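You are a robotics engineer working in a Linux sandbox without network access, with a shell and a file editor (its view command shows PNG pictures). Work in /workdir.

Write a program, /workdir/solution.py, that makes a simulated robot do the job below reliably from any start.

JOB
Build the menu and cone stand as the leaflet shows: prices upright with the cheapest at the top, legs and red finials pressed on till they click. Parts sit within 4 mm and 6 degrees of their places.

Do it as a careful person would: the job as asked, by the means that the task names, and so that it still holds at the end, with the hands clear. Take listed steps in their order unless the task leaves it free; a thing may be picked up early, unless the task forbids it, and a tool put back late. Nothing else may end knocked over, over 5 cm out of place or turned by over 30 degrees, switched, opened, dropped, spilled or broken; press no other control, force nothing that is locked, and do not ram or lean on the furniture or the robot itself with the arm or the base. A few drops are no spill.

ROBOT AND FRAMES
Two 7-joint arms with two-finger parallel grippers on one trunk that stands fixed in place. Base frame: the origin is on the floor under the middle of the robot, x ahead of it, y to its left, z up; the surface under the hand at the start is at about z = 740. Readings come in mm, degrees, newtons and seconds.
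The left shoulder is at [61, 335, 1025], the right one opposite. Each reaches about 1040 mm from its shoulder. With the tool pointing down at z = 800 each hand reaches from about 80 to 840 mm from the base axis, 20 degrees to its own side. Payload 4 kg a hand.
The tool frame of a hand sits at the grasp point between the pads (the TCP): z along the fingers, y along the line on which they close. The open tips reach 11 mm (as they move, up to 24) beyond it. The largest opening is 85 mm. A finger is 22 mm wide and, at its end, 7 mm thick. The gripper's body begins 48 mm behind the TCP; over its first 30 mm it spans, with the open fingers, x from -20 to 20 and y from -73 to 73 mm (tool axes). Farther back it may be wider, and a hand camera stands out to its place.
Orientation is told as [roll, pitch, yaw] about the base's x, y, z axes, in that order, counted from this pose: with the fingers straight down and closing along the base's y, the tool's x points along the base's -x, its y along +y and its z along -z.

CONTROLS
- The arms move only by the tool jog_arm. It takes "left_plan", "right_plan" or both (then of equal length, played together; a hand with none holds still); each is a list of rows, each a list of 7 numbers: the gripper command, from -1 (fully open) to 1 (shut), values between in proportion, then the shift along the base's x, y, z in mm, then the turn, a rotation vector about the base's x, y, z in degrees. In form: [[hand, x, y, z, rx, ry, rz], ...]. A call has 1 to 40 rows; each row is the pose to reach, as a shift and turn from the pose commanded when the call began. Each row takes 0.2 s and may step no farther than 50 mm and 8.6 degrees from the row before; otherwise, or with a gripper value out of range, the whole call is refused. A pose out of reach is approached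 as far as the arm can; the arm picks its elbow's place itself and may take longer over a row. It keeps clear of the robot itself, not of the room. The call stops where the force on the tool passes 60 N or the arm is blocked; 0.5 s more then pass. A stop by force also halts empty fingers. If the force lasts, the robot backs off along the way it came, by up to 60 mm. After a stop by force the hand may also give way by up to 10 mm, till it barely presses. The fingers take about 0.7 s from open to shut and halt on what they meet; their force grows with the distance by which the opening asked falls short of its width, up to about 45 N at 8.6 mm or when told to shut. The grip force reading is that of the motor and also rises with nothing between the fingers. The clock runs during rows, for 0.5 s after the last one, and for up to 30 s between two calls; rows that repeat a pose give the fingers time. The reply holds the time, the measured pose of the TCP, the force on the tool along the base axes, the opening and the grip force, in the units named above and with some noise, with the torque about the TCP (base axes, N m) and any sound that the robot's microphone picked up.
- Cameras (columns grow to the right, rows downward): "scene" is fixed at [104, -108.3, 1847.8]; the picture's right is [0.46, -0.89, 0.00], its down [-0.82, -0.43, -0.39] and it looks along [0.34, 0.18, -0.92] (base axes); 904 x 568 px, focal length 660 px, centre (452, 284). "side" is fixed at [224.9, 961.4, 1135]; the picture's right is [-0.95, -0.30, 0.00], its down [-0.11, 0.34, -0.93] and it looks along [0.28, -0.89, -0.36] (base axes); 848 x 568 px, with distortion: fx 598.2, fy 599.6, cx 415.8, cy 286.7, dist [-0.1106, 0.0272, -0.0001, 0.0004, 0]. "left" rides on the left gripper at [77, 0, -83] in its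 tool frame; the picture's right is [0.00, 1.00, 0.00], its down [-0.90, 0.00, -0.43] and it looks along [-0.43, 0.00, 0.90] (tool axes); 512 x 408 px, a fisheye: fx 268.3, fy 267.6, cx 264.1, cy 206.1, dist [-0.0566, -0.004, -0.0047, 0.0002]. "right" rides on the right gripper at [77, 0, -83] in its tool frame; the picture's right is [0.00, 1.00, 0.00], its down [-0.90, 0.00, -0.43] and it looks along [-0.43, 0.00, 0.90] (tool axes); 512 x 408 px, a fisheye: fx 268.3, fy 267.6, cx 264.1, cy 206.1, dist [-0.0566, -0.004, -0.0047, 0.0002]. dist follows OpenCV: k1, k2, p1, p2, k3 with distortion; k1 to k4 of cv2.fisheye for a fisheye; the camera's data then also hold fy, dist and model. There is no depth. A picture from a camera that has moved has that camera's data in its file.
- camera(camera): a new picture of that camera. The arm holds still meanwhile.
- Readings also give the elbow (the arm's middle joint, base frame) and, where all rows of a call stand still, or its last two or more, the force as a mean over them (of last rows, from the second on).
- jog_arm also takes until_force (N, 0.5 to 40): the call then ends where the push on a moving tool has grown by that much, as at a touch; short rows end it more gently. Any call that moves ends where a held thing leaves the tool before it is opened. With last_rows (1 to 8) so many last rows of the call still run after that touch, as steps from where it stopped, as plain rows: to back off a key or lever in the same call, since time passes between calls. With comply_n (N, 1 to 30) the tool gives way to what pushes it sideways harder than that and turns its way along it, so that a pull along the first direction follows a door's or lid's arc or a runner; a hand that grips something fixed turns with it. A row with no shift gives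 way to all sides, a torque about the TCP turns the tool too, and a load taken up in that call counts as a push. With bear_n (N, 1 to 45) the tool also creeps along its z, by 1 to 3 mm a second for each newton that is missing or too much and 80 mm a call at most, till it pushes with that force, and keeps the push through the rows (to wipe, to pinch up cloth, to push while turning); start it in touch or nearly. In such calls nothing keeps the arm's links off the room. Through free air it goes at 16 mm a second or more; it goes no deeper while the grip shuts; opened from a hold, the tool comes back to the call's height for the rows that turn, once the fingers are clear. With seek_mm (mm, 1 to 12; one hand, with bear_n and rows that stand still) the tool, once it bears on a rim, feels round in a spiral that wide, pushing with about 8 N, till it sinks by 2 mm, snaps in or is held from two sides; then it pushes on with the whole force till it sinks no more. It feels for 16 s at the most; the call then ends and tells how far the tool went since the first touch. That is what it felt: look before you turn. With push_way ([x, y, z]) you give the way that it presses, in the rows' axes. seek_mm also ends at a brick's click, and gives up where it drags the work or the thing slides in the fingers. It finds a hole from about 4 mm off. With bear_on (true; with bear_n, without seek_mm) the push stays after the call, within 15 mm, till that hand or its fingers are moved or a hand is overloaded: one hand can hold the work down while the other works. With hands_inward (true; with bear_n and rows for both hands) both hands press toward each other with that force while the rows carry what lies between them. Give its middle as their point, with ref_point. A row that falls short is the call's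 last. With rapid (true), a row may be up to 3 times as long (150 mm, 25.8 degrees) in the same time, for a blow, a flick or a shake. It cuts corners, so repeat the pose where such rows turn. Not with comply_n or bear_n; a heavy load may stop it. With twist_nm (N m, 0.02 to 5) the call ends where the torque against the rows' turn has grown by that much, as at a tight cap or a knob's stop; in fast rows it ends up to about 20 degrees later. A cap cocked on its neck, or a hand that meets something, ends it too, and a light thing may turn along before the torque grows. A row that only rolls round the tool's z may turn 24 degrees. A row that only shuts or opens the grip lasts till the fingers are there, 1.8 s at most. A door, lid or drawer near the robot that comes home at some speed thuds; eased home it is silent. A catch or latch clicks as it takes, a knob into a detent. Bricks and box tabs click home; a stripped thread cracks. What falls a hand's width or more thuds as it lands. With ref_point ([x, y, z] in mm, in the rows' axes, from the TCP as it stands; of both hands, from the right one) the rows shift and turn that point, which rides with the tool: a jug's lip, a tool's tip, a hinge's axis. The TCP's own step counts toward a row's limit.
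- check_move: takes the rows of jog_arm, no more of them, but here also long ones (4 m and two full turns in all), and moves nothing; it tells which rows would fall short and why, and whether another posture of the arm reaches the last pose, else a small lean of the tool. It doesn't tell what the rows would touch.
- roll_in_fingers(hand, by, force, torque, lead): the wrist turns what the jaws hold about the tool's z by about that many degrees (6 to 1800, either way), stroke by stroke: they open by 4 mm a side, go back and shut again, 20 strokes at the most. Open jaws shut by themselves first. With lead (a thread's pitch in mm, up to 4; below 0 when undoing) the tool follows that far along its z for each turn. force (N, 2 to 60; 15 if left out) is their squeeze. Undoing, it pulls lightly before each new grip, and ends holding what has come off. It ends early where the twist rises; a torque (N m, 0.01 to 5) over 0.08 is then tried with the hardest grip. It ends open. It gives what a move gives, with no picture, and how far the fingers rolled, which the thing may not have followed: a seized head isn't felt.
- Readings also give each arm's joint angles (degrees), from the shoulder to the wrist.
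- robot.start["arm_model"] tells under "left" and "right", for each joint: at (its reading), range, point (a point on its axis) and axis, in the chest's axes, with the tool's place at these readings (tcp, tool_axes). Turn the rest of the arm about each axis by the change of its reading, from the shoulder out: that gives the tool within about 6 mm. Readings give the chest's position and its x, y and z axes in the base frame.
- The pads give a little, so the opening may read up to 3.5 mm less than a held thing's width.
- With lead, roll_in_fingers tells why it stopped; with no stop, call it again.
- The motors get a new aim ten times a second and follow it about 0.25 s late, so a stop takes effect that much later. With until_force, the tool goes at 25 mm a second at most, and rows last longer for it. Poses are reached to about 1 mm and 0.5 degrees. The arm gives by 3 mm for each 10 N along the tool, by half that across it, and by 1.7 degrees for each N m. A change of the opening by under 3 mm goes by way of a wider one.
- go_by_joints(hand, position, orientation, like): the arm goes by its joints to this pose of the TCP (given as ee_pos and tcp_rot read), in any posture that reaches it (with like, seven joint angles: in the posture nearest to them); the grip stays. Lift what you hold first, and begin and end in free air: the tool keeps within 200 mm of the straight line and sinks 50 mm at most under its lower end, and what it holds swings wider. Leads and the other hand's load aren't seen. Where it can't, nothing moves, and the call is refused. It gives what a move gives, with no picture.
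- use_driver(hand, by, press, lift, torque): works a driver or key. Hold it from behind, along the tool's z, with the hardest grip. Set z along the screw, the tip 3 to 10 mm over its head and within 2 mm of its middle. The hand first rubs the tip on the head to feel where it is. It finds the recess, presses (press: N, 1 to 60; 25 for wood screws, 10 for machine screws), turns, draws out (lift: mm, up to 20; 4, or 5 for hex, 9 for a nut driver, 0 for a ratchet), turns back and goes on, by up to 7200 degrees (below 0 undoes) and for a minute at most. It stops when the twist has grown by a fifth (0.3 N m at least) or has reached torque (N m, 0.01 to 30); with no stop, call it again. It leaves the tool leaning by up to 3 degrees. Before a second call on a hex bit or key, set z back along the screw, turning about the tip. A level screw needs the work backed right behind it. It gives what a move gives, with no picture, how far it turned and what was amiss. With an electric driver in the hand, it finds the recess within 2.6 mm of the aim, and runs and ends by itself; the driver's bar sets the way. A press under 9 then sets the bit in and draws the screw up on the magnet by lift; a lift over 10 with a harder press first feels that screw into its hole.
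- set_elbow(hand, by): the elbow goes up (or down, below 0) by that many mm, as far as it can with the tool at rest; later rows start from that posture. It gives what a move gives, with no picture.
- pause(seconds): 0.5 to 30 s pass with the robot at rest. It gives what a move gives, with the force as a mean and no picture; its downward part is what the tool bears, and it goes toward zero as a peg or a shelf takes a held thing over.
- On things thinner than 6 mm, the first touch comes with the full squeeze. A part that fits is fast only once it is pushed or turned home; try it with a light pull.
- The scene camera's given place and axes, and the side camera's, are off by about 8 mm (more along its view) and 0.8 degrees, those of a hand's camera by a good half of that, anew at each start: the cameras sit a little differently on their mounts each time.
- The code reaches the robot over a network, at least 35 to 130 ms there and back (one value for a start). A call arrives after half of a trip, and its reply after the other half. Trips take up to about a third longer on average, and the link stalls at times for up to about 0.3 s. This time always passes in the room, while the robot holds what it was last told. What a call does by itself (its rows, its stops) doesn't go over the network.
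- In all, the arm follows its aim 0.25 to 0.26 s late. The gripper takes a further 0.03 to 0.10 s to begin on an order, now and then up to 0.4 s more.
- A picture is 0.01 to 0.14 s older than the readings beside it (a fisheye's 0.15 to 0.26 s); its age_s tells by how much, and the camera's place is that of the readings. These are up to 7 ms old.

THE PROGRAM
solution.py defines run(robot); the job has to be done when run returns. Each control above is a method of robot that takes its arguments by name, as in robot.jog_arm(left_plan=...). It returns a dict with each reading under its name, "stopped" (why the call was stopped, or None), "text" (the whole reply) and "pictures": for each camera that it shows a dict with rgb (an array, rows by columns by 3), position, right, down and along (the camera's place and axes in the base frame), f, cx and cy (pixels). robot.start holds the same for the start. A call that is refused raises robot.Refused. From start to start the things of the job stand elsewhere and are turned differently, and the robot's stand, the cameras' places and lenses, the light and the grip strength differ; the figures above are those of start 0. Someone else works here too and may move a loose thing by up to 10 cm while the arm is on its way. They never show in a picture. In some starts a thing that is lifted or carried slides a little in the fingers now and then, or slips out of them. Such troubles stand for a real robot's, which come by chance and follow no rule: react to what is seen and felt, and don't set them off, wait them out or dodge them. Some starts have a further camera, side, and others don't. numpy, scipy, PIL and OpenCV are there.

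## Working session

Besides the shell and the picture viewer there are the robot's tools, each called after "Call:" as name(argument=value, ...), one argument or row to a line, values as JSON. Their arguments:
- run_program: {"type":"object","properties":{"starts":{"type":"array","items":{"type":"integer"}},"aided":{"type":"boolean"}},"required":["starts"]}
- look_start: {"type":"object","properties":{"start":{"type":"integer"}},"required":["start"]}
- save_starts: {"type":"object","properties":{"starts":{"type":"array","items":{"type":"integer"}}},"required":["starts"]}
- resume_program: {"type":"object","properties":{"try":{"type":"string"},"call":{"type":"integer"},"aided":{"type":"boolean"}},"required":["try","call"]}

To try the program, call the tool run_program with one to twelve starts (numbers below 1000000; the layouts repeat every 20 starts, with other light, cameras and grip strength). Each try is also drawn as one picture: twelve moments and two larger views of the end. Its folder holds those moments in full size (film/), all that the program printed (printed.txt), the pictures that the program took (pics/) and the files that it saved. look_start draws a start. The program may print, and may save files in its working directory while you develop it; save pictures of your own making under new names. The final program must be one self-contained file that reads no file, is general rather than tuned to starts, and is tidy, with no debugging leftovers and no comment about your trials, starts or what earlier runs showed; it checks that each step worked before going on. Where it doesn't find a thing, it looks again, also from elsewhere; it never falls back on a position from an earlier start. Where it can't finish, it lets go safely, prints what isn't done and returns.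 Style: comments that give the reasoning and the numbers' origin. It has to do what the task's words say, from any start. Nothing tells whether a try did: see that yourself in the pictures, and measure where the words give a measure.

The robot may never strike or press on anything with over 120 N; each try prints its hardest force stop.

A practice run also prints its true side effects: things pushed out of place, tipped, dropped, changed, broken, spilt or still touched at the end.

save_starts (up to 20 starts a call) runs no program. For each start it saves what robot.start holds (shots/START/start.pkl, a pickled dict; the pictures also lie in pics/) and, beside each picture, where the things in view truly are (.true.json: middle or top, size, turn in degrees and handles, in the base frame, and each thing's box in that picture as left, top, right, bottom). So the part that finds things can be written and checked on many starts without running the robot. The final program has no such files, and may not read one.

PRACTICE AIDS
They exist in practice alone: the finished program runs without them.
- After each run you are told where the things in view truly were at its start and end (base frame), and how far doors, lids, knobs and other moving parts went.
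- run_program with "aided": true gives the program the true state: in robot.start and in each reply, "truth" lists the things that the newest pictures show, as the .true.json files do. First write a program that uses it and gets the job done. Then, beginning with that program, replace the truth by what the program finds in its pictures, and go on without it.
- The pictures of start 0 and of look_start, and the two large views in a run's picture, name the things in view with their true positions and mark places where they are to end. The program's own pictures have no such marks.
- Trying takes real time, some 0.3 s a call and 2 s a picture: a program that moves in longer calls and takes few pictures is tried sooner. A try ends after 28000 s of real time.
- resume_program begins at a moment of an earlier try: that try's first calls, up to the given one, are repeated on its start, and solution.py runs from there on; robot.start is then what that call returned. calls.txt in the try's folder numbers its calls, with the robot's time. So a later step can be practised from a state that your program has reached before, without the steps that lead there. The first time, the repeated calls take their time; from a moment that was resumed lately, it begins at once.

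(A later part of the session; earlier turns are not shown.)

```bash
cd /workdir && cat src/10_geometry.py src/20_shapes.py
```

```text
import collections
import functools
import itertools
import math

import cv2
import numpy as np
from scipy.spatial import KDTree
from scipy.spatial.transform import Rotation

# ======================================================================
# Poses: 4x4 matrices in mm; angles in degrees
# ======================================================================

TABLE_Z = 740.0
TOOL_DOWN = np.diag([-1.0, 1.0, -1.0])      # the tool's axes at roll = pitch = yaw = 0
UP = np.array([0.0, 0.0, 1.0])


def turn(vector):
    """Rotation matrix of a rotation vector."""
    return Rotation.from_rotvec(np.asarray(vector, float), degrees=True).as_matrix()


def turn_of(matrix):
    """Rotation vector of a rotation matrix."""
    return Rotation.from_matrix(matrix).as_rotvec(degrees=True)


def pose(place=(0, 0, 0), axes=None):
    T = np.eye(4)
    T[:3, 3] = place
    if axes is not None:
        T[:3, :3] = axes
    return T


def yawed(place, yaw):
    return pose(place, turn([0, 0, yaw]))


def inverse(T):
    return pose(-T[:3, :3].T @ T[:3, 3], T[:3, :3].T)


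def carry(T, points):
    return np.asarray(points, float) @ T[:3, :3].T + T[:3, 3]


def shifted(T, shift):
    return pose(T[:3, 3] + shift, T[:3, :3])


def turned(T, vector, about):
    """T turned by a rotation vector about a point, both in the base frame."""
    R = turn(vector)
    return pose(about + R @ (T[:3, 3] - about), R @ T[:3, :3])


def gap(A, B):
    """Distance and angle between two poses."""
    return (float(np.linalg.norm(A[:3, 3] - B[:3, 3])),
            float(np.linalg.norm(turn_of(A[:3, :3] @ B[:3, :3].T))))


def between(A, B, share):
    return pose(A[:3, 3] + share * (B[:3, 3] - A[:3, 3]), turn(share * turn_of(B[:3, :3] @ A[:3, :3].T)) @ A[:3, :3])


def unit(v):
    v = np.asarray(v, float)
    return v / (np.linalg.norm(v, axis=-1, keepdims=True) + 1e-12)


def angle_between(a, b):
    return math.degrees(math.acos(np.clip(unit(a) @ unit(b), -1, 1)))


def heading(v):
    return math.degrees(math.atan2(v[1], v[0]))


def level(azimuth):
    """The level unit vector of that heading."""
    return np.array([math.cos(math.radians(azimuth)), math.sin(math.radians(azimuth)), 0.0])


class Boxes:
    """A set of oriented boxes, for asking what hides a point and what is near it."""

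    def __init__(self, centres=(), axes=(), halves=()):
        self.centres = np.array(centres, float).reshape(-1, 3)
        self.axes = np.array(axes, float).reshape(-1, 3, 3)
        self.halves = np.array(halves, float).reshape(-1, 3)

    @staticmethod
    def spanning(*spans):
        """Upright boxes, each given as (x0, x1, y0, y1, z0, z1)."""
        s = np.array(spans, float).reshape(-1, 3, 2)
        return Boxes(s.mean(2), [np.eye(3)] * len(s), abs(s[..., 1] - s[..., 0]) / 2)

    @staticmethod
    def union(sets):
        sets = [Boxes()] + list(sets)
        return Boxes(*(np.concatenate([getattr(b, name) for b in sets])
                       for name in ("centres", "axes", "halves")))

    def at(self, T):
        return Boxes(carry(T, self.centres), T[:3, :3] @ self.axes, self.halves)

    def grown(self, by):
        return Boxes(self.centres, self.axes, self.halves + by)

    def hide(self, points, eye):
        """Which points have a box between them and the eye."""
        if not len(points):
            return np.zeros(0, bool)
        # Only boxes near the bundle of sight lines need the exact test.
        middle = points.mean(0)
        sight = eye - middle
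        share = ((self.centres - middle) @ sight / (sight @ sight)).clip(0, 1)
        near = (np.linalg.norm(self.centres - middle - share[:, None] * sight, axis=1)
                < np.linalg.norm(self.halves, axis=1) + np.linalg.norm(points - middle, axis=1).max())
        hidden = np.zeros(len(points), bool)
        for centre, axes, half in zip(self.centres[near], self.axes[near], self.halves[near]):
            start = axes.T @ (points - centre).T
            way = ((eye - centre) @ axes)[:, None] - start + 1e-9
            passing, span = -start / way, half[:, None] / abs(way)
            hidden |= np.maximum((passing - span).max(0), 0) < np.minimum((passing + span).min(0), 1)
        return hidden

    def clearance(self, balls, within):
        """How far each ball (x, y, z, radius) is from the nearest box, capped at `within`."""
        order = np.argsort(balls[:, 2] - balls[:, 3])
        points, radii = balls[order, :3], balls[order, 3]
        extent = np.einsum("bij,bj->bi", abs(self.axes), self.halves) + within
        # Most balls are far above most boxes, so each box only meets those that hang low enough.
        counts = np.searchsorted(points[:, 2] - radii, self.centres[:, 2] + extent[:, 2])
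        low = np.minimum.accumulate(points - radii[:, None])[counts - 1]
        high = np.maximum.accumulate(points + radii[:, None])[counts - 1]
        near = (counts > 0) & ((self.centres + extent > low) & (self.centres - extent < high)).all(1)
        best = np.full(len(balls), float(within))
        for centre, axes, half, n in zip(self.centres[near], self.axes[near], self.halves[near], counts[near]):
            out = abs((points[:n] - centre) @ axes) - half
            deepest = np.maximum(np.maximum(out[:, 0], out[:, 1]), out[:, 2])
            np.maximum(out, 0, out=out)
            apart = np.sqrt(np.einsum("ni,ni->n", out, out)) + np.minimum(deepest, 0) - radii[:n]
            np.minimum(best[:n], apart, out=best[:n])
        return best[np.argsort(order)]

    def skin(self, step):
        """Points on the boxes' faces, at most `step` apart."""
        found = []
        for centre, axes, half in zip(self.centres, self.axes, self.halves):
            ticks = [np.linspace(-1, 1, int(np.ceil(2 * h / step)) + 1) for h in half]
            grid = np.stack(np.meshgrid(*ticks), -1).reshape(-1, 3)
            found.append(centre + (grid[abs(grid).max(1) == 1] * half) @ axes.T)
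        return np.concatenate(found)


# ======================================================================
# The kit. Sizes were measured in calibrated hand-camera pictures.
# Each part's frame has z up as the part sits in the finished stand.
# ======================================================================

class Shape:
    """A part as the camera sees it (its edges) and as the hand meets it (its boxes)."""

    def __init__(self):
        self.lines, self.rounds, self.holes, self.balls = [], [], [], []
        self.solid = Boxes()        # holds the whole part
        self.core = Boxes()         # lies wholly inside it, to tell its own hidden edges

    def block(self, *span, edges=True):
        box = Boxes.spanning(span)
        self.solid = Boxes.union([self.solid, box])
        self.core = Boxes.union([self.core, box.grown(-0.3)])
        if edges:
            self.frame(*span)
        return self

    def frame(self, x0, x1, y0, y1, z0, z1):
        for z in (z0, z1):
            self.rim(x0, x1, y0, y1, z)
        for x, y in itertools.product((x0, x1), (y0, y1)):
            self.line((x, y, z0), (x, y, z1))
        return self

    def rim(self, x0, x1, y0, y1, z):
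        return self.line((x0, y0, z), (x1, y0, z), (x1, y1, z), (x0, y1, z), (x0, y0, z))

    def line(self, *corners):
        self.lines += [np.array(pair, float) for pair in zip(corners, corners[1:])]
        return self

    def round(self, x, y, z0, z1, r0, r1=None):
        """A cylinder or cone along z."""
        r1 = r0 if r1 is None else r1
        self.rounds.append((x, y, z0, z1, r0, r1))
        count = 1 if r0 == r1 else 6
        zs, rs = np.linspace(z0, z1, count + 1), np.linspace(r0, r1, count + 1)
        for i in range(count):
            outer, inner = max(rs[i:i + 2]), 0.69 * min(rs[i:i + 2])
            self.solid = Boxes.union([self.solid, Boxes.spanning(
                (x - outer, x + outer, y - outer, y + outer, zs[i], zs[i + 1]))])
            self.core = Boxes.union([self.core, Boxes.spanning(
                (x - inner, x + inner, y - inner, y + inner, zs[i] + 0.3, zs[i + 1] - 0.3))])
        return self

    def hole(self, x, y, z, r):
        self.holes.append((x, y, z, r))
        return self

    def ball(self, z, r):
        self.balls.append((z, r))
        self.solid = Boxes.union([self.solid, Boxes.spanning((-r, r, -r, r, z - r, z + r))])
        return self

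    def skin(self):
        return self.solid.skin(20)

    def outline(self, eye, step):
        """Points about `step` apart on the edges and outlines seen from `eye` (part frame).

        Returns the points, their tangents and the number of the edge each lies on.
        """
        pieces = []

        def straight(a, b):
            length = np.linalg.norm(b - a)
            count = max(2, int(length / step))
            # Corners are left out: there the picture's edge is rounded off.
            share = np.linspace(0, 1, count)[:, None] * 0.9 + 0.05 if length > 30 else \
                (np.arange(count)[:, None] + 1) / (count + 1)
            pieces.append((a + share * (b - a), np.tile(unit(b - a), (count, 1))))

        def circle(centre, r, u, v, keep=None):
            phi = np.linspace(0, 2 * np.pi, max(12, int(9 * r / step)), endpoint=False)[:, None]
            out, along = np.cos(phi) * u + np.sin(phi) * v, np.cos(phi) * v - np.sin(phi) * u
            points = centre + r * out
            shown = slice(None) if keep is None else keep(points, out)
            pieces.append((points[shown], along[shown]))

        ex, ey = np.eye(3)[:2]
        for a, b in self.lines:
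            straight(a, b)
        for x, y, z, r in self.holes:
            circle(np.array([x, y, z]), r, ex, ey)
        for x, y, z0, z1, r0, r1 in self.rounds:
            slope = (r1 - r0) / (z1 - z0)
            for z, r, cap_seen in ((z0, r0, eye[2] < z0), (z1, r1, eye[2] > z1)):
                circle(np.array([x, y, z]), r, ex, ey, lambda p, out: cap_seen | (
                    ((eye - p) * (out - slope * UP)).sum(1) > 0))
            # The outline is where the wall's normal stands square to the line of sight.
            aside = np.array([eye[0] - x, eye[1] - y, 0])
            cosine = (r0 + slope * (eye[2] - z0)) / (np.linalg.norm(aside) + 1e-9)
            for side in (-1, 1):
                if abs(cosine) < 1:
                    out = level(heading(aside) + side * math.degrees(math.acos(cosine)))
                    straight(np.array([x, y, z0]) + r0 * out, np.array([x, y, z1]) + r1 * out)
                else:
                    pieces.append((np.zeros((0, 3)),) * 2)
        for z, r in self.balls:
            sight = eye - z * UP
            near = r / np.linalg.norm(sight)
            u = unit(np.cross(sight, [0.3, 0.9, 0.1]))
            circle(z * UP + r * near * unit(sight), r * math.sqrt(1 - near ** 2), u, np.cross(unit(sight), u))
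        points, tangents = (np.concatenate(column) for column in zip(*pieces))
        edges = np.concatenate([np.full(len(p), i) for i, (p, _) in enumerate(pieces)])
        seen = ~self.core.hide(points, eye)
        return points[seen], tangents[seen], edges[seen]


FOOT_TOP = 33.0
SOCKET_X, SOCKET_Y = 105.0, 52.0        # the posts' sockets, in the foot's frame
PEG_X, PEG_Y = 116.0, -42.0             # the legs' pegs; the trough's recess lies between them
PEG = 14.0
RECESS_DEPTH = 8.0
POST_TOP = 175.4                        # the post's upper shoulder, from its lower one
TENON = 26.0
PIN = 30.4
GROOVE_END = 42.0
SLAT_HEIGHT = 22.0
RAIL_HEIGHT = 15.5
LEG_TOP = 49.0
LEG_PIN = 12.5
CONE_HOLE_X = 68.0
CONE_LENGTH = 115.0


def make_shapes():
    """Outer edges are given 0.2 mm inside the faces, where their rounding makes them appear."""
    foot = Shape().block(-134.8, 134.8, -79.8, 79.8, 0, FOOT_TOP)
    foot.rim(-91.3, 91.3, PEG_Y - 25.5, PEG_Y + 25.5, FOOT_TOP)
    for s in (-1, 1):
        foot.rim(s * SOCKET_X - 10.5, s * SOCKET_X + 10.5, SOCKET_Y - 8.5, SOCKET_Y + 8.5, FOOT_TOP)
        foot.round(s * PEG_X, PEG_Y, FOOT_TOP, FOOT_TOP + PEG - 0.5, 3.7)

    # The post's groove opens toward its +x.
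    w = 14.8
    post = Shape().block(-9.8, 9.8, -8, 8, -TENON, 0).round(0, 0, POST_TOP, POST_TOP + PIN, 4.4)
    post.block(-w, w, -w, w, 0, GROOVE_END, edges=False).block(-w, 7, -w, w, 0, POST_TOP, edges=False)
    post.rim(-w, w, -w, w, 0).line((w, -7, GROOVE_END), (w, 7, GROOVE_END))
    post.line((-w, -w, POST_TOP), (-w, w, POST_TOP)).line((7, -7, POST_TOP), (7, 7, POST_TOP))
    for s in (-1, 1):
        post.block(-w, w, 7 * s, w * s, 0, POST_TOP, edges=False)
        post.line((-w, w * s, 0), (-w, w * s, POST_TOP), (w, w * s, POST_TOP), (w, w * s, 0))
        post.line((w, 7 * s, GROOVE_END), (w, 7 * s, POST_TOP), (7, 7 * s, POST_TOP))

    slat = Shape().block(-96.3, 96.3, -5.8, 5.8, 0.2, SLAT_HEIGHT - 0.2)

    top_rail = Shape().block(-121.8, 121.8, -14.8, 14.8, 0.2, RAIL_HEIGHT)
    top_rail.block(-74.6, 74.6, -5.2, 5.2, RAIL_HEIGHT, 55.8)
    cone_rail = Shape().block(-132, 132, -28, 28, 0.2, 15)
    for s in (-1, 1):
        top_rail.hole(s * SOCKET_X, 0, RAIL_HEIGHT, 5.5)
        cone_rail.hole(s * PEG_X, 0, 15, 4.2)
    for x in (-CONE_HOLE_X, 0, CONE_HOLE_X):
        cone_rail.hole(x, 0, 15, 18.6)

    # Of the trough only the rolled rim is a clean edge.
    trough = Shape().block(-90, 90, -24, 24, 0, 16.4, edges=False)
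    for s in (-1, 1):
        trough.line((-85, 24.1 * s, 16.4), (85, 24.1 * s, 16.4)).line((90.1 * s, -20, 16.4), (90.1 * s, 20, 16.4))

    leg = Shape().round(0, 0, 0.3, LEG_TOP, 11.9).round(0, 0, LEG_TOP, LEG_TOP + LEG_PIN, 3.7)
    finial = Shape().ball(12.5, 12.8)
    cone = Shape().round(0, 0, 0, CONE_LENGTH, 4.6, 27.9)

    # The leaflet is an A3 board that leans back by 30 degrees; its frame lies in the board,
    # at the middle of its lower edge. A prop stands behind it.
    leaflet = Shape().block(0, 3, -210, 210, 0, 300, edges=False)
    leaflet.line((0, -210, 300), (0, -210, 0), (0, 210, 0), (0, 210, 300), (0, -210, 300))
    leaflet.solid = Boxes.union([leaflet.solid, Boxes.spanning((0, 190, -210, 210, -8, 10)).at(
        pose(axes=turn([0, -30, 0])))])
    return {"leaflet": leaflet, "foot": foot, "post": post, "slat": slat, "top rail": top_rail,
            "cone rail": cone_rail, "trough": trough, "leg": leg, "finial": finial, "cone": cone}


SHAPES = make_shapes()


# ----------------------------------------------------------------------
# The hand, in the tool frame
# ----------------------------------------------------------------------

def tip_reach(opening):
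    """How far the fingertips stand beyond the TCP: 11 mm open, 24 shut, on a 57 mm link."""
    return math.sqrt(57.15 ** 2 - (opening / 2 - 4.9) ** 2) - 32.7


def finger_boxes(opening):
    """The pads, and the links that carry them."""
    y, tip = opening / 2, tip_reach(opening)
    spans = []
    for s in (-1, 1):
        spans += [(-11, 11, s * y, s * (y + 7.5), tip - 38, tip),
                  (-14, 14, s * (y + 1), s * (y + 14), tip - 46, tip - 27),
                  (-20, 20, s * (y + 1), s * (y + 31), tip - 66, tip - 38),
                  (-20, 20, 0, s * (55 + 0.22 * opening), -85, tip - 62)]
    return Boxes.spanning(*spans, (-38, 38, -40, 40, -145, -62))
```

```bash
cd /workdir && cat src/30_vision.py
```

```text
# ======================================================================
# Pictures, and fitting the parts' shapes to their edges
# ======================================================================

# Shades, as mean and spread of (ln R/G, ln B/G, mean ln level) less the table cloth's own.
# Taking the cloth as the reference cancels the camera's colour cast and exposure.
SHADES = {
    "cloth": ((0.0, 0.0, -0.05), (0.05, 0.05, 0.40)),
    "white": ((0.11, 0.09, 0.80), (0.05, 0.06, 0.28)),
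    "yellow": ((0.22, -0.72, 0.45), (0.08, 0.15, 0.30)),
    "orange": ((0.52, -0.45, 0.30), (0.07, 0.09, 0.30)),
    "purple": ((0.34, 0.55, 0.10), (0.08, 0.10, 0.35)),
    "brown": ((0.35, -0.05, -0.15), (0.07, 0.07, 0.30)),
    "pink": ((0.42, 0.15, 0.60), (0.07, 0.05, 0.28)),
    "blue": ((0.04, 0.31, -0.15), (0.06, 0.08, 0.35)),
    "beech": ((0.32, -0.22, 0.42), (0.06, 0.06, 0.26)),
    "red": ((0.87, 0.04, 0.10), (0.16, 0.07, 0.40)),
}
SHADE_STEP = np.float32([0.025, 0.025, 0.1])


def shade_table():
    """Over a grid of colours: how likely each is of each shade, from 0 to 255.

    A face turned from the light is much darker than the top, and there as in glare the hue pales.
    """
    grid = np.stack(np.meshgrid(*(np.arange(-n, n + 1) for n in (60, 60, 20)), indexing="ij"), -1) * SHADE_STEP
    odds = np.zeros(grid.shape[:3] + (len(SHADES),), np.float32)
    for i, ((red, blue, light), spread) in enumerate(SHADES.values()):
        for share, hue, lighter in ((1, 1, 0), (0.3, 0.85, -0.8), (0.12, 0.72, 0.2)):
            off = (grid - np.float32([hue * red, hue * blue, light + lighter])) / np.float32(spread)
            odds[..., i] += share * (1 + (off ** 2).sum(-1) / 8) ** -5.5
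    return np.uint8(odds * (255 / (odds.sum(-1, keepdims=True) + 0.002)))


SHADE_TABLE = shade_table()


def shade_numbers(names):
    return [list(SHADES).index(name) for name in names]


class Mount:
    """How a camera truly sits against the place it reports (6 numbers, in its own axes)."""

    def __init__(self, spread_mm, spread_deg):
        self.spread = np.array([spread_mm] * 3 + [spread_deg] * 3)
        self.change = np.zeros(6)
        self.T = np.eye(4)
        self.cloth = None       # the table cloth's shade in this camera

    def move(self, step):
        self.change += step
        self.T = pose(self.change[:3], turn(self.change[3:]))


class View:
    """One picture. For a hand camera, `hand` gives the gripper's boxes in the base frame."""

    def __init__(self, picture, mount, hand=None):
        self.mount, self.hand = mount, hand or Boxes()
        u, _, v = np.linalg.svd(np.array([picture["right"], picture["down"], picture["along"]], float).T)
        self.reported = pose(picture["position"], u @ v)
        self.focal = np.array([picture["f"], picture.get("fy", picture["f"])], float)
        self.centre = np.array([picture["cx"], picture["cy"]], float)
        self.fisheye = picture.get("model") == "fisheye"
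        self.dist = np.array(picture.get("dist", [0] * 5), float)
        self.rgb = np.asarray(picture["rgb"])
        # Colour differences count double, as dark wood on the green cloth differs in little else.
        self.tones = cv2.cvtColor(self.rgb.astype(np.float32), cv2.COLOR_RGB2YCrCb) * np.float32([1, 2, 2])
        self.usable = np.zeros(self.rgb.shape[:2], np.uint8)
        self.usable[3:-3, 3:-3] = 1
        if self.fisheye:    # the picture's corners are black beyond 262 px from its middle
            rows, columns = np.indices(self.usable.shape)
            self.usable[np.hypot(columns - self.centre[0], rows - self.centre[1]) > 250] = 0

    @property
    def T(self):
        return self.reported @ self.mount.T

    def project(self, points):
        T = self.T
        p = (points - T[:3, 3]) @ T[:3, :3]
        r = np.hypot(p[..., 0], p[..., 1]) + 1e-9
        k = self.dist
        if self.fisheye:
            t = np.minimum(np.arctan2(r, p[..., 2]), 1.4)
            scale = t * (1 + t ** 2 * (k[0] + t ** 2 * (k[1] + t ** 2 * (k[2] + t ** 2 * k[3])))) / r
        else:
            t = np.minimum(r / np.maximum(p[..., 2], 1e-6), 1.5)
            scale = t * (1 + t ** 2 * (k[0] + t ** 2 * (k[1] + t ** 2 * k[4]))) / r
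        return p[..., :2] * scale[..., None] * self.focal + self.centre

    def rays(self, pixels):
        K = np.array([[self.focal[0], 0, self.centre[0]], [0, self.focal[1], self.centre[1]], [0, 0, 1]])
        undo = cv2.fisheye.undistortPoints if self.fisheye else cv2.undistortPoints
        flat = undo(np.asarray(pixels, float).reshape(-1, 1, 2), K, self.dist).reshape(-1, 2)
        return unit(np.c_[flat, np.ones(len(flat))]) @ self.T[:3, :3].T

    @staticmethod
    def inside(pixels, mask):
        height, width = mask.shape
        u, v = np.rint(pixels[..., 0]).astype(int), np.rint(pixels[..., 1]).astype(int)
        return mask[np.clip(v, 0, height - 1), np.clip(u, 0, width - 1)] > 0

    def shows(self, points, others=None):
        """The points' pixels, and which of them neither the hand nor those boxes hide."""
        pixels = self.project(points)
        seen = self.inside(pixels, self.usable)
        seen[seen] = ~Boxes.union([self.hand, others or Boxes()]).hide(points[seen], self.T[:3, 3])
        return pixels, seen

    def clear(self):
        """1 where the picture shows the room and not the gripper."""
        height, width = self.usable.shape
        pixels = np.stack(np.meshgrid(np.arange(2, width, 4), np.arange(2, height, 4)), -1)
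        eye = self.T[:3, 3]
        hidden = self.hand.hide(eye + 300 * self.rays(pixels), eye).reshape(pixels.shape[:2])
        return self.usable * (cv2.resize(hidden.astype(np.float32), (width, height)) < 0.1)

    def shades(self):
        """How likely each pixel is to be of each shade: (rows, columns, shades)."""
        logs = np.log(cv2.GaussianBlur(self.rgb.astype(np.float32), (0, 0), 0.6) + 8)
        shade = np.stack([logs[..., 0] - logs[..., 1], logs[..., 2] - logs[..., 1], logs.mean(2)], -1)
        # The cloth is the commonest hue on the table's plane within the arms' reach.
        grid = np.stack(np.meshgrid(np.arange(300, 800, 12.0), np.arange(-480, 400, 12.0), [TABLE_Z]), -1)
        pixels, seen = self.shows(grid.reshape(-1, 3))
        samples = shade[pixels[seen, 1].astype(int), pixels[seen, 0].astype(int)]
        if self.mount.cloth is None:
            alike = np.linalg.norm(samples[::5, None, :2] - samples[None, ::2, :2], axis=2) < 0.04
            self.mount.cloth = samples[::5][alike.sum(1).argmax()]
        cloth = samples[np.linalg.norm(samples[:, :2] - self.mount.cloth[:2], axis=1) < 0.07]
        if len(cloth) > 200:
            self.mount.cloth = np.median(cloth, 0)
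        half = np.array(SHADE_TABLE.shape[:3]) // 2
        cell = np.rint((shade - self.mount.cloth) / SHADE_STEP).astype(int).clip(-half, half) + half
        return SHADE_TABLE[cell[..., 0], cell[..., 1], cell[..., 2]]

    def edge_samples(self, shape, T, others, sharp=True):
        """The part's edge points that this picture should show.

        Returns their places, their pixels, the edges' normals in the picture, how far
        each moves along that normal per mm of shift (a row of 3), and their edge numbers.
        """
        eye = self.T[:3, 3]
        local_eye = carry(inverse(T), eye)
        step = np.clip(4 * np.linalg.norm(local_eye) / self.focal[0], 2, 6)
        points, tangents, edges = shape.outline(local_eye, step)
        points, tangents = carry(T, points), tangents @ T[:3, :3].T
        pixels, keep = self.shows(points, others)
        points, tangents, edges, pixels = points[keep], tangents[keep], edges[keep], pixels[keep]
        slopes = np.stack([self.project(points + 0.1 * e) - pixels for e in np.eye(3)], -1) / 0.1
        along = unit(np.einsum("nij,nj->ni", slopes, tangents))
        normals = along[:, ::-1] * [1, -1]
        keep = abs((tangents * unit(points - eye)).sum(1)) < 0.989       # not seen end-on
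        if sharp:       # two edges within 2.5 px blur into one that lies between them
            i, j = KDTree(pixels).query_pairs(3.8, output_type="ndarray").T
            across = abs(((pixels[i] - pixels[j]) * normals[i]).sum(1))
            crowded = (across < 2.5) & (across > 0.6) & (abs((along[i] * along[j]).sum(1)) > 0.9) & (edges[i] != edges[j])
            keep[i[crowded]] = keep[j[crowded]] = False
        return (points[keep], pixels[keep], normals[keep],
                np.einsum("ni,nij->nj", normals, slopes)[keep], edges[keep])

    def edges_across(self, pixels, normals, reach):
        """The picture's edges on each normal, within `reach` px: their offsets and strengths (0..1)."""
        ticks = np.arange(-reach - 1.5, reach + 1.6, 0.5)
        profile = 0
        for side in (-1.2, 0, 1.2):
            at = (pixels + side * normals[:, ::-1] * [1, -1])[:, None] + ticks[:, None] * normals[:, None]
            at = at.astype(np.float32)
            profile = profile + cv2.remap(self.tones, at[..., 0], at[..., 1], cv2.INTER_CUBIC,
                                          borderMode=cv2.BORDER_REPLICATE) / 3
        slope = np.linalg.norm(profile[:, 3:] - profile[:, :-3], axis=2)
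        light = profile[:, 1:-2, 0] + 40
        before, here, after = slope[:, :-2], slope[:, 1:-1], slope[:, 2:]
        peak = (here > before) & (here >= after)
        offsets = (ticks[2:-3] + 0.25) + 0.25 * (after - before) / np.maximum(2 * here - before - after, 1e-6)
        # The camera's sharpening puts a faint echo beside each strong edge.
        peak &= here > 0.35 * cv2.dilate(here, np.ones((1, 13), np.uint8))
        contrast = here / light[:, 1:-1]
        strength = np.where(peak, contrast ** 2 / (contrast ** 2 + 0.11 ** 2), 0)
        best = np.argsort(-strength, axis=1)[:, :5]
        return np.take_along_axis(offsets * peak, best, 1), np.take_along_axis(strength, best, 1)


class Guess:
    """A part's pose under fitting. It may shift and turn about the axes of `frame`, by about `spread`."""

    def __init__(self, shape, T, frame, spread, others=None):
        self.shape, self.first, self.T, self.frame = shape, T, T, frame
        self.spread, self.others = np.array(spread, float), others or Boxes()
        self.change = np.zeros(6)
        self.support = 0.0      # the share of its expected edge points that the pictures show
        self.count = 0
        self.doubt = self.spread.copy()

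    def move(self, step):
        self.change += step
        self.T = self.frame @ pose(self.change[:3], turn(self.change[3:])) @ inverse(self.frame) @ self.first


def lever(slopes, points, frame):
    """How edge points move in the picture for shifts along, and turns about, the frame's axes."""
    return np.c_[slopes @ frame[:3, :3], np.radians(np.cross(points - frame[:3, 3], slopes) @ frame[:3, :3])]


def fit(guesses, views, blur=3.0, mounts=()):
    """Move the guesses (and those mounts) till their edges lie on the pictures' edges.

    Each edge point is drawn toward the picture's edges near it, weighted by their strength
    and by a bell whose width shrinks from `blur` px, the error allowed at the outset, to 0.5 px.
    """
    movers = list(guesses) + list(mounts)
    size = 6 * len(movers)
    spread = np.concatenate([m.spread for m in movers])
    showing = [[view for view in views if view.shows(carry(g.T, g.shape.skin), g.others)[1].any()] for g in guesses]
    widths = [blur]
    while widths[-1] > 0.5:
        widths.append(max(0.5, widths[-1] * 0.62))
    for width in widths + [0.5]:
        blocks = []
        for i, guess in enumerate(guesses):
            for view in showing[i]:
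                points, pixels, normals, slopes, _ = view.edge_samples(guess.shape, guess.T, guess.others, width < 0.9)
                if not len(points):
                    continue
                rows = np.zeros((len(points), size))
                rows[:, 6 * i:6 * i + 6] = lever(slopes, points, guess.frame @ pose(guess.change[:3]))
                if view.mount in movers:
                    j = 6 * movers.index(view.mount)
                    rows[:, j:j + 6] = -lever(slopes, points, view.T)
                blocks.append((rows, *view.edges_across(pixels, normals, math.ceil(2.5 * width + 1)),
                               np.full(len(points), i)))
        if not blocks:
            return
        rows, offsets, strengths, owner = (np.concatenate(column) for column in zip(*blocks))
        now = np.concatenate([mover.change for mover in movers])
        step = np.zeros(size)
        for _ in range(6):
            bell = strengths * np.exp(-0.5 * ((offsets - (rows @ step)[:, None]) / width) ** 2)
            weights = bell / (bell.sum(1, keepdims=True) + 0.15)
            # Neighbouring points err together, so each counts as good to twice the bell's width.
            normal = (rows.T * weights.sum(1)) @ rows / (2 * width) ** 2 + np.diag(spread ** -2.0)
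            step = np.linalg.solve(normal, rows.T @ (weights * offsets).sum(1) / (2 * width) ** 2 - now / spread ** 2)
        for i, mover in enumerate(movers):
            mover.move(step[6 * i:6 * i + 6])
    doubt = np.sqrt(np.diag(np.linalg.inv(normal)))
    shown = (strengths * (abs(offsets - (rows @ step)[:, None]) < 0.9)).max(1)
    for i, guess in enumerate(guesses):
        guess.count = int((owner == i).sum())
        guess.support = float(shown[owner == i].sum() / (guess.count + 3))
        guess.doubt = doubt[6 * i:6 * i + 6]
```

```bash
cd /workdir && cat src/40_search.py src/50_kinematics.py
```

```text
# ======================================================================
# Finding parts that lie on the table
# ======================================================================

def resting(height, vector=(0, 0, 0)):
    return pose((0, 0, height), turn(vector))


CONE_SLOPE = math.degrees(math.atan((27.9 - 4.6) / CONE_LENGTH))

# The ways a part can lie on the table; the first is how the kit is laid out.
RESTS = {
    "leaflet": [resting(4.6, (0, 30, 0))],
    "foot": [resting(0)],
    "post": [resting(15, (0, -90, 0))],
    "slat": [resting(0)],
    "top rail": [resting(0)],
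    "cone rail": [resting(0)],
    "trough": [resting(0)],
    "leg": [resting(0)],
    "finial": [resting(0)],
    "cone": [resting(4.4, (0, 90 - CONE_SLOPE, 0))],
}

# Per kind: the shades that it shows, and those that must make up at least that share of it.
LOOKS = {
    "leaflet": (["white"], ["white"], 0.6),
    "foot": (["brown"], ["brown"], 0.9),
    "post": (["beech", "brown"], ["beech"], 0.55),
    "top rail": (["brown", "blue"], ["blue"], 0.2),
    "cone rail": (["beech"], ["beech"], 0.7),
    "trough": (["white"], ["white"], 0.7),
    "leg": (["beech"], ["beech"], 0.7),
    "finial": (["red"], ["red"], 0.5),
    "cone": (["beech", "red", "white", "pink"], ["red", "pink"], 0.1),
}


class Part:
    def __init__(self, kind, shade=None):
        self.kind, self.shape = kind, SHAPES[kind]
        self.name = f"{shade} {kind}" if shade else kind
        self.looks = ([shade], [shade], 0.7) if shade else LOOKS[kind]
        self.T = None           # its pose, None while it is unknown
        self.seat = None        # its pose in the foot's frame while it is built in
        self.gripped = None     # the opening at which the fingers hold it

    @property
    def boxes(self):
        return Boxes() if self.T is None else self.shape.solid.at(self.T)


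def middle_of(shape, T):
    solid = shape.solid
    return carry(T, ((solid.centres + solid.halves).max(0) + (solid.centres - solid.halves).min(0)) / 2)


def on_table(part, T, others, spread_mm=8.0, spread_deg=5.0):
    """A guess that may slide and spin on the table."""
    return Guess(part.shape, T, pose(middle_of(part.shape, T)),
                 [spread_mm, spread_mm, 0.05, 0.02, 0.02, spread_deg], others)


class TopView:
    """The pictures' shades laid over each other on level planes, seen from straight above."""

    CELL = 3.0

    def __init__(self, views):
        self.views = views
        self.grid = np.stack(np.meshgrid(np.arange(130, 1090, self.CELL), np.arange(-760, 680, self.CELL)), -1)
        self.planes, self.scores = {}, {}

    def plane(self, height):
        """The shades' weighted means over the pictures, and the most cloth that any of them shows."""
        height = 12 * round(height / 12)
        if height not in self.planes:
            points = np.dstack([self.grid, np.full(self.grid.shape[:2], TABLE_Z + height)]).reshape(-1, 3)
            sums, total = np.zeros((len(points), len(SHADES)), np.float32), np.full(len(points), 1e-4, np.float32)
            cloth = np.zeros(len(points), np.float32)
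            for view in self.views:
                sight = view.T[:3, 3] - points
                # Steep, near views are sharpest and show least of the parts' sides.
                weight = (sight[:, 2].clip(1) ** 2 / np.einsum("ni,ni->n", sight, sight)) ** 3
                cells = np.flatnonzero(weight > 0.01)
                pixels = view.project(points[cells])
                seen = view.inside(pixels, view.clear)
                cells, (u, v) = cells[seen], np.rint(pixels[seen]).astype(int).T
                weight = np.float32(weight[cells] * (view.focal[0] / sight[cells, 2]) ** 2)
                sums[cells] += weight[:, None] * view.shades[v, u]
                total[cells] += weight
                cloth[cells] = np.maximum(cloth[cells], view.shades[v, u, 0] / 255)
            size = self.grid.shape[:2]
            self.planes[height] = np.uint8(sums / total[:, None]).reshape(*size, -1), cloth.reshape(size)
        return self.planes[height]

    def shadow(self, boxes):
        """The boxes seen from above, as a mask."""
        mask = np.zeros(self.grid.shape[:2], np.uint8)
        signs = np.array(list(itertools.product((-1, 1), repeat=3)))
        for centre, axes, half in zip(boxes.centres, boxes.axes, boxes.halves):
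            corners = ((centre + (signs * half) @ axes.T)[:, :2] - self.grid[0, 0]) / self.CELL
            cv2.fillConvexPoly(mask, cv2.convexHull(np.rint(corners * 16).astype(np.int32)), 1, shift=4)
        return mask

    def score(self, part, solid):
        """For each cell, how well these boxes fit there (the part's shades within their shadow,
        cloth around it), and at what yaw."""
        shades, main, share = part.looks
        plane, cloth = self.plane(np.percentile(solid.skin(6)[:, 2], 62))
        body, main = (plane[..., shade_numbers(names)].sum(2, dtype=np.float32) / 255 for names in (shades, main))
        layers = body, main / share, cloth * (1 - 0.5 * body)
        centre = np.array(body.shape[::-1]) // 2
        mask = self.shadow(solid.grown(-1.2).at(pose((*self.grid[centre[1], centre[0]], 0))))
        ring = cv2.dilate(mask, np.ones((9, 9), np.uint8)) - cv2.dilate(mask, np.ones((3, 3), np.uint8))
        inner, outer = (np.argwhere(m)[:, ::-1] - centre for m in (mask, ring))
        inner, outer = (p[np.random.default_rng(0).permutation(len(p))[:70]] for p in (inner, outer))
        radius = int(np.linalg.norm(outer, axis=1).max()) + 2
        width = int(2 * cv2.distanceTransform(mask, cv2.DIST_L2, 3).max()) | 1
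        likely = ((cv2.blur(body, (width, width)) > 0.3) & (cv2.blur(layers[1], (radius, radius)) > 0.03)
                  & (cv2.blur(cloth, (2 * radius, 2 * radius)) > 0.25))
        rows, columns = np.nonzero(likely)
        layers = [np.pad(layer, radius) for layer in layers]
        stride = layers[0].shape[1]
        cells = ((rows + radius) * stride + columns + radius)[:, None]
        # The leaflet faces the robot; of the other shadows only a cone's tells its ends apart.
        yaws = np.arange(*{"leaflet": (-60, 60), "cone": (0, 360)}.get(part.kind, (0, 180)), min(150 / radius, 30))
        marks = []
        for yaw in yaws:
            within, around = (cells + np.rint(p @ turn([0, 0, yaw])[:2, :2].T).astype(int) @ [1, stride]
                              for p in (inner, outer))
            marks.append(layers[0].take(within).mean(1) * np.minimum(layers[1].take(within).mean(1), 1)
                         * layers[2].take(around).mean(1))
        best, best_yaw = np.zeros_like(body), np.zeros_like(body)
        best[rows, columns], best_yaw[rows, columns] = np.max(marks, 0), yaws[np.argmax(marks, 0)]
        return best, best_yaw

    def candidates(self, part, rest, taken, count):
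        """The likeliest poses of the part lying that way, outside the boxes that are taken."""
        # Of the leaflet only the lowest strip lies near one level plane.
        solid = Boxes.spanning((0, 3, -210, 210, 0, 45)) if part.kind == "leaflet" else part.shape.solid
        rest = shifted(rest, -solid.at(rest).skin(6).mean(0) * [1, 1, 0])
        key = part.name, rest.tobytes()
        if key not in self.scores:
            self.scores[key] = self.score(part, solid.at(rest))
        best, best_yaw = self.scores[key]
        best = best * (1 - self.shadow(taken))
        found = []
        while len(found) < count and best.max() > max([0.12] + [0.5 * score for score, _ in found]):
            row, column = np.unravel_index(best.argmax(), best.shape)
            T = yawed((*self.grid[row, column], TABLE_Z), best_yaw[row, column]) @ rest
            found.append((float(best[row, column]), T))
            best *= 1 - self.shadow(solid.grown(8).at(T))
            best[row, column] = 0
        return found


def likeness(part, T, views, others):
    """The share of the part's visible faces that the pictures show in the part's shades."""
    shape = part.shape
    points = carry(T, shape.core.skin(7) if len(shape.core.centres) else shape.solid.grown(-7).skin(3))
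    values = []
    for view in views:
        pixels, seen = view.shows(points, Boxes.union([others, shape.core.grown(-0.5).at(T)]))
        u, v = np.rint(pixels[seen]).astype(int).T
        values.append(view.shades[v, u][:, shade_numbers(part.looks[0])].sum(1) / 255)
    values = np.concatenate(values)
    return float(values.sum() / (len(values) + 1))


def nearest_views(views, place, count):
    """The pictures that show that place largest."""
    def size(view):
        sight = view.T[:3, 3] - place
        return view.shows(place + np.array([[0, 0, 0], [40, 40, 0], [-40, -40, 0], [40, -40, 0], [-40, 40, 0]]))[
            1].mean() * view.focal[0] / np.linalg.norm(sight) * unit(sight)[2]
    return sorted(views, key=size, reverse=True)[:count]


def search(part, top, others, rests):
    """The pose that fits the part best, clear of the other things, and a mark for it (0..1)."""
    best, best_mark = None, 0.0
    for score, T in sorted((c for rest in rests for c in top.candidates(part, rest, others, 6)), key=lambda c: -c[0]):
        if score * 0.8 < best_mark:
            break
        middle = middle_of(part.shape, T)
        views = nearest_views(top.views, middle, 3)
        # The shadow hardly tells the ends of these apart; their edges do.
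        for flip in (0, 180) if part.kind in ("foot", "post") else (0,):
            rough = part.kind == "leaflet"
            guess = on_table(part, turned(T, [0, 0, flip], middle), others, *((25, 8) if rough else ()))
            fit([guess], views, blur=9 if rough else 3)
            mark = score * guess.support * likeness(part, guess.T, views, others)
            if mark > best_mark:
                best, best_mark = guess.T, mark
    return best, best_mark


# ======================================================================
# The arms' kinematics, to choose grasps and ways that the joints allow
# ======================================================================

def spin_about(axis, degrees):
    """Rotation matrices about one axis, for an array of angles."""
    K = np.cross(np.eye(3), axis)
    t = np.radians(degrees)[..., None, None]
    return np.eye(3) + np.sin(t) * K + (1 - np.cos(t)) * (K @ K)


def zyz_angles(R, sign):
    """The angles of R = Rz(a) Ry(b) Rz(c), with b of that sign."""
    return np.degrees(np.stack([np.arctan2(sign * R[..., 1, 2], sign * R[..., 0, 2]),
                                sign * np.arccos(R[..., 2, 2].clip(-1, 1)),
                                np.arctan2(sign * R[..., 2, 1], -sign * R[..., 2, 0])], -1))


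class Chain:
    """One arm. With all joints at zero it stands straight up, rolling and bending joints in turn."""

    SWIVELS = np.array([0, -15, 15, -30, 30, -45, 45, -60, 60, -80, 80.0])

    def __init__(self, model, chest):
        self.limits = np.array(model["range"], float)
        self.points, self.axes = [], []
        undo = chest
        for angle, point, axis in zip(model["at"], model["point"], model["axis"]):
            self.points.append(carry(undo, point))
            self.axes.append(unit(undo[:3, :3] @ axis))
            undo = undo @ turned(np.eye(4), -angle * unit(axis), np.array(point))
        self.points, self.axes = np.array(self.points), np.array(self.axes)
        self.tool = undo @ pose(model["tcp"], np.array(model["tool_axes"]).T)
        self.signs = np.sign(self.axes.sum(1))
        self.shoulder = np.r_[self.points[0, :2], self.points[1, 2]]
        self.upper, self.fore, self.hand = np.diff([*self.points[1::2, 2], self.tool[2, 3]])

    def forward(self, q):
        """For joint angles (n, 7): the tool's poses, the joints' points and their axes."""
        R, t = np.tile(np.eye(3), (len(q), 1, 1)), np.zeros((len(q), 3))
        points, axes = [], []
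        for j in range(7):
            points.append(R @ self.points[j] + t)
            axes.append(R @ self.axes[j])
            R = R @ spin_about(self.axes[j], q[:, j])
            t = points[-1] - R @ self.points[j]
        T = np.tile(np.eye(4), (len(q), 1, 1))
        T[:, :3, :3], T[:, :3, 3] = R @ self.tool[:3, :3], R @ self.tool[:3, 3] + t
        return T, np.stack(points, 1), np.stack(axes, 1)

    def postures(self, T):
        """For tool poses (n, 4, 4): joint angles (n, m, 7) for m places of the elbow, and their strain.

        The arm is taken as a ball, a hinge and a ball, which is right to about 15 mm.
        """
        reach = T[:, :3, 3] - self.hand * T[:, :3, 2] - self.shoulder
        length = np.linalg.norm(reach, axis=1)[:, None, None]
        line = unit(reach)[:, None]
        aside = unit(np.cross(UP, line))
        swivel = np.radians(self.SWIVELS)[None, :, None]
        out = np.cos(swivel) * np.cross(line, aside) + np.sin(swivel) * aside
        lift = np.arccos(((self.upper ** 2 + length ** 2 - self.fore ** 2) / (2 * self.upper * length)).clip(-1, 1))
        bend = np.degrees(np.arccos(((length ** 2 - self.upper ** 2 - self.fore ** 2)
                                     / (2 * self.upper * self.fore)).clip(-1, 1)))
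        upper = np.cos(lift) * line + np.sin(lift) * out
        hinge = np.cross(out, line)
        elbow = np.stack([np.cross(hinge, upper), hinge, upper], -1)
        bend = np.broadcast_to(bend, upper.shape[:2] + (1,))
        forearm = elbow @ spin_about(np.array([0, 1.0, 0]), bend[..., 0])
        wrist = zyz_angles(forearm.swapaxes(-1, -2) @ (T[:, :3, :3] @ self.tool[:3, :3].T)[:, None], 1)
        q = np.concatenate([np.concatenate([zyz_angles(elbow, sign), bend, wrist], -1) for sign in (1, -1)], 1)
        q = q * self.signs
        return q, self.strain(q) + np.tile(self.SWIVELS / 70, 2) ** 2

    def strain(self, q):
        """How awkward postures are: 0 at ease, infinite at a joint's end or with a straight elbow or wrist."""
        room = np.minimum(q - self.limits[:, 0], self.limits[:, 1] - q)
        room[..., 3] = np.minimum(self.limits[3, 1] - q[..., 3] + 2, (q[..., 3] - 20) * 0.6)
        room[..., 5] = np.minimum(room[..., 5], q[..., 5] - 4)
        strain = (np.clip(1 - room / 22, 0, None) ** 2).sum(-1) * 4 + (q[..., 2] / 130) ** 4 + (q[..., 0] / 130) ** 4
        return np.where(room.min(-1) > 4, strain, np.inf)

    def polish(self, q, T):
        """The nearest joint angles that give the tool poses T exactly, and the error left in mm."""
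        for _ in range(5):
            now, points, axes = self.forward(q)
            # A degree of error is counted as 5 mm.
            error = np.c_[T[:, :3, 3] - now[:, :3, 3], 5 * turn_of(T[:, :3, :3] @ now[:, :3, :3].swapaxes(1, 2))]
            J = np.concatenate([np.radians(np.cross(axes, now[:, None, :3, 3] - points)), 5 * axes], 2)
            q = q + (J @ np.linalg.solve(J.swapaxes(1, 2) @ J + 0.05 * np.eye(6), error[..., None]))[..., 0]
        return q, np.linalg.norm(error, axis=1)


@functools.lru_cache(None)
def hand_balls(opening):
    """The hand as balls (x, y, z, radius) in the tool frame: fingers, body, camera and wrist."""
    fingers = finger_boxes(opening)
    fingers = Boxes(fingers.centres[:-1], fingers.axes[:-1], fingers.halves[:-1]).grown(-2).skin(13)
    return np.concatenate([
        np.c_[fingers, np.full(len(fingers), 2.0)],
        [(0, y, -68, 20) for y in (-15, 15)],
        [(0, 0, z, 41) for z in (-100, -125)],
        [(0, 0, z, 48) for z in range(-160, -320, -30)],
        [(84, 0, -96, 25), (55, 0, -120, 16)],
        [(-38, y, z, 16) for y in (-8, 8) for z in (-97, -113)],
        [(48, y, -168, 30) for y in (-28, 0, 28)]])


def link_balls(points):
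    """Balls along the forearm and the upper arm, for joint points (n, 7, 3)."""
    share = np.linspace(0, 1, 8)[None, :, None]
    wrist, elbow, shoulder = points[:, None, 5], points[:, None, 3], points[:, None, 1]
    centres = np.concatenate([wrist + share * (elbow - wrist), elbow + share[:, 1:5] * (shoulder - elbow)], 1)
    return np.concatenate([centres, np.full(centres.shape[:2] + (1,), 58.0)], 2)


def balls_at(T, balls):
    """The balls as carried by each of the poses T: (n, balls, 4)."""
    centres = balls[:, :3] @ T[:, :3, :3].swapaxes(1, 2) + T[:, None, :3, 3]
    return np.concatenate([centres, np.broadcast_to(balls[:, 3:], centres.shape[:2] + (1,))], 2)
```

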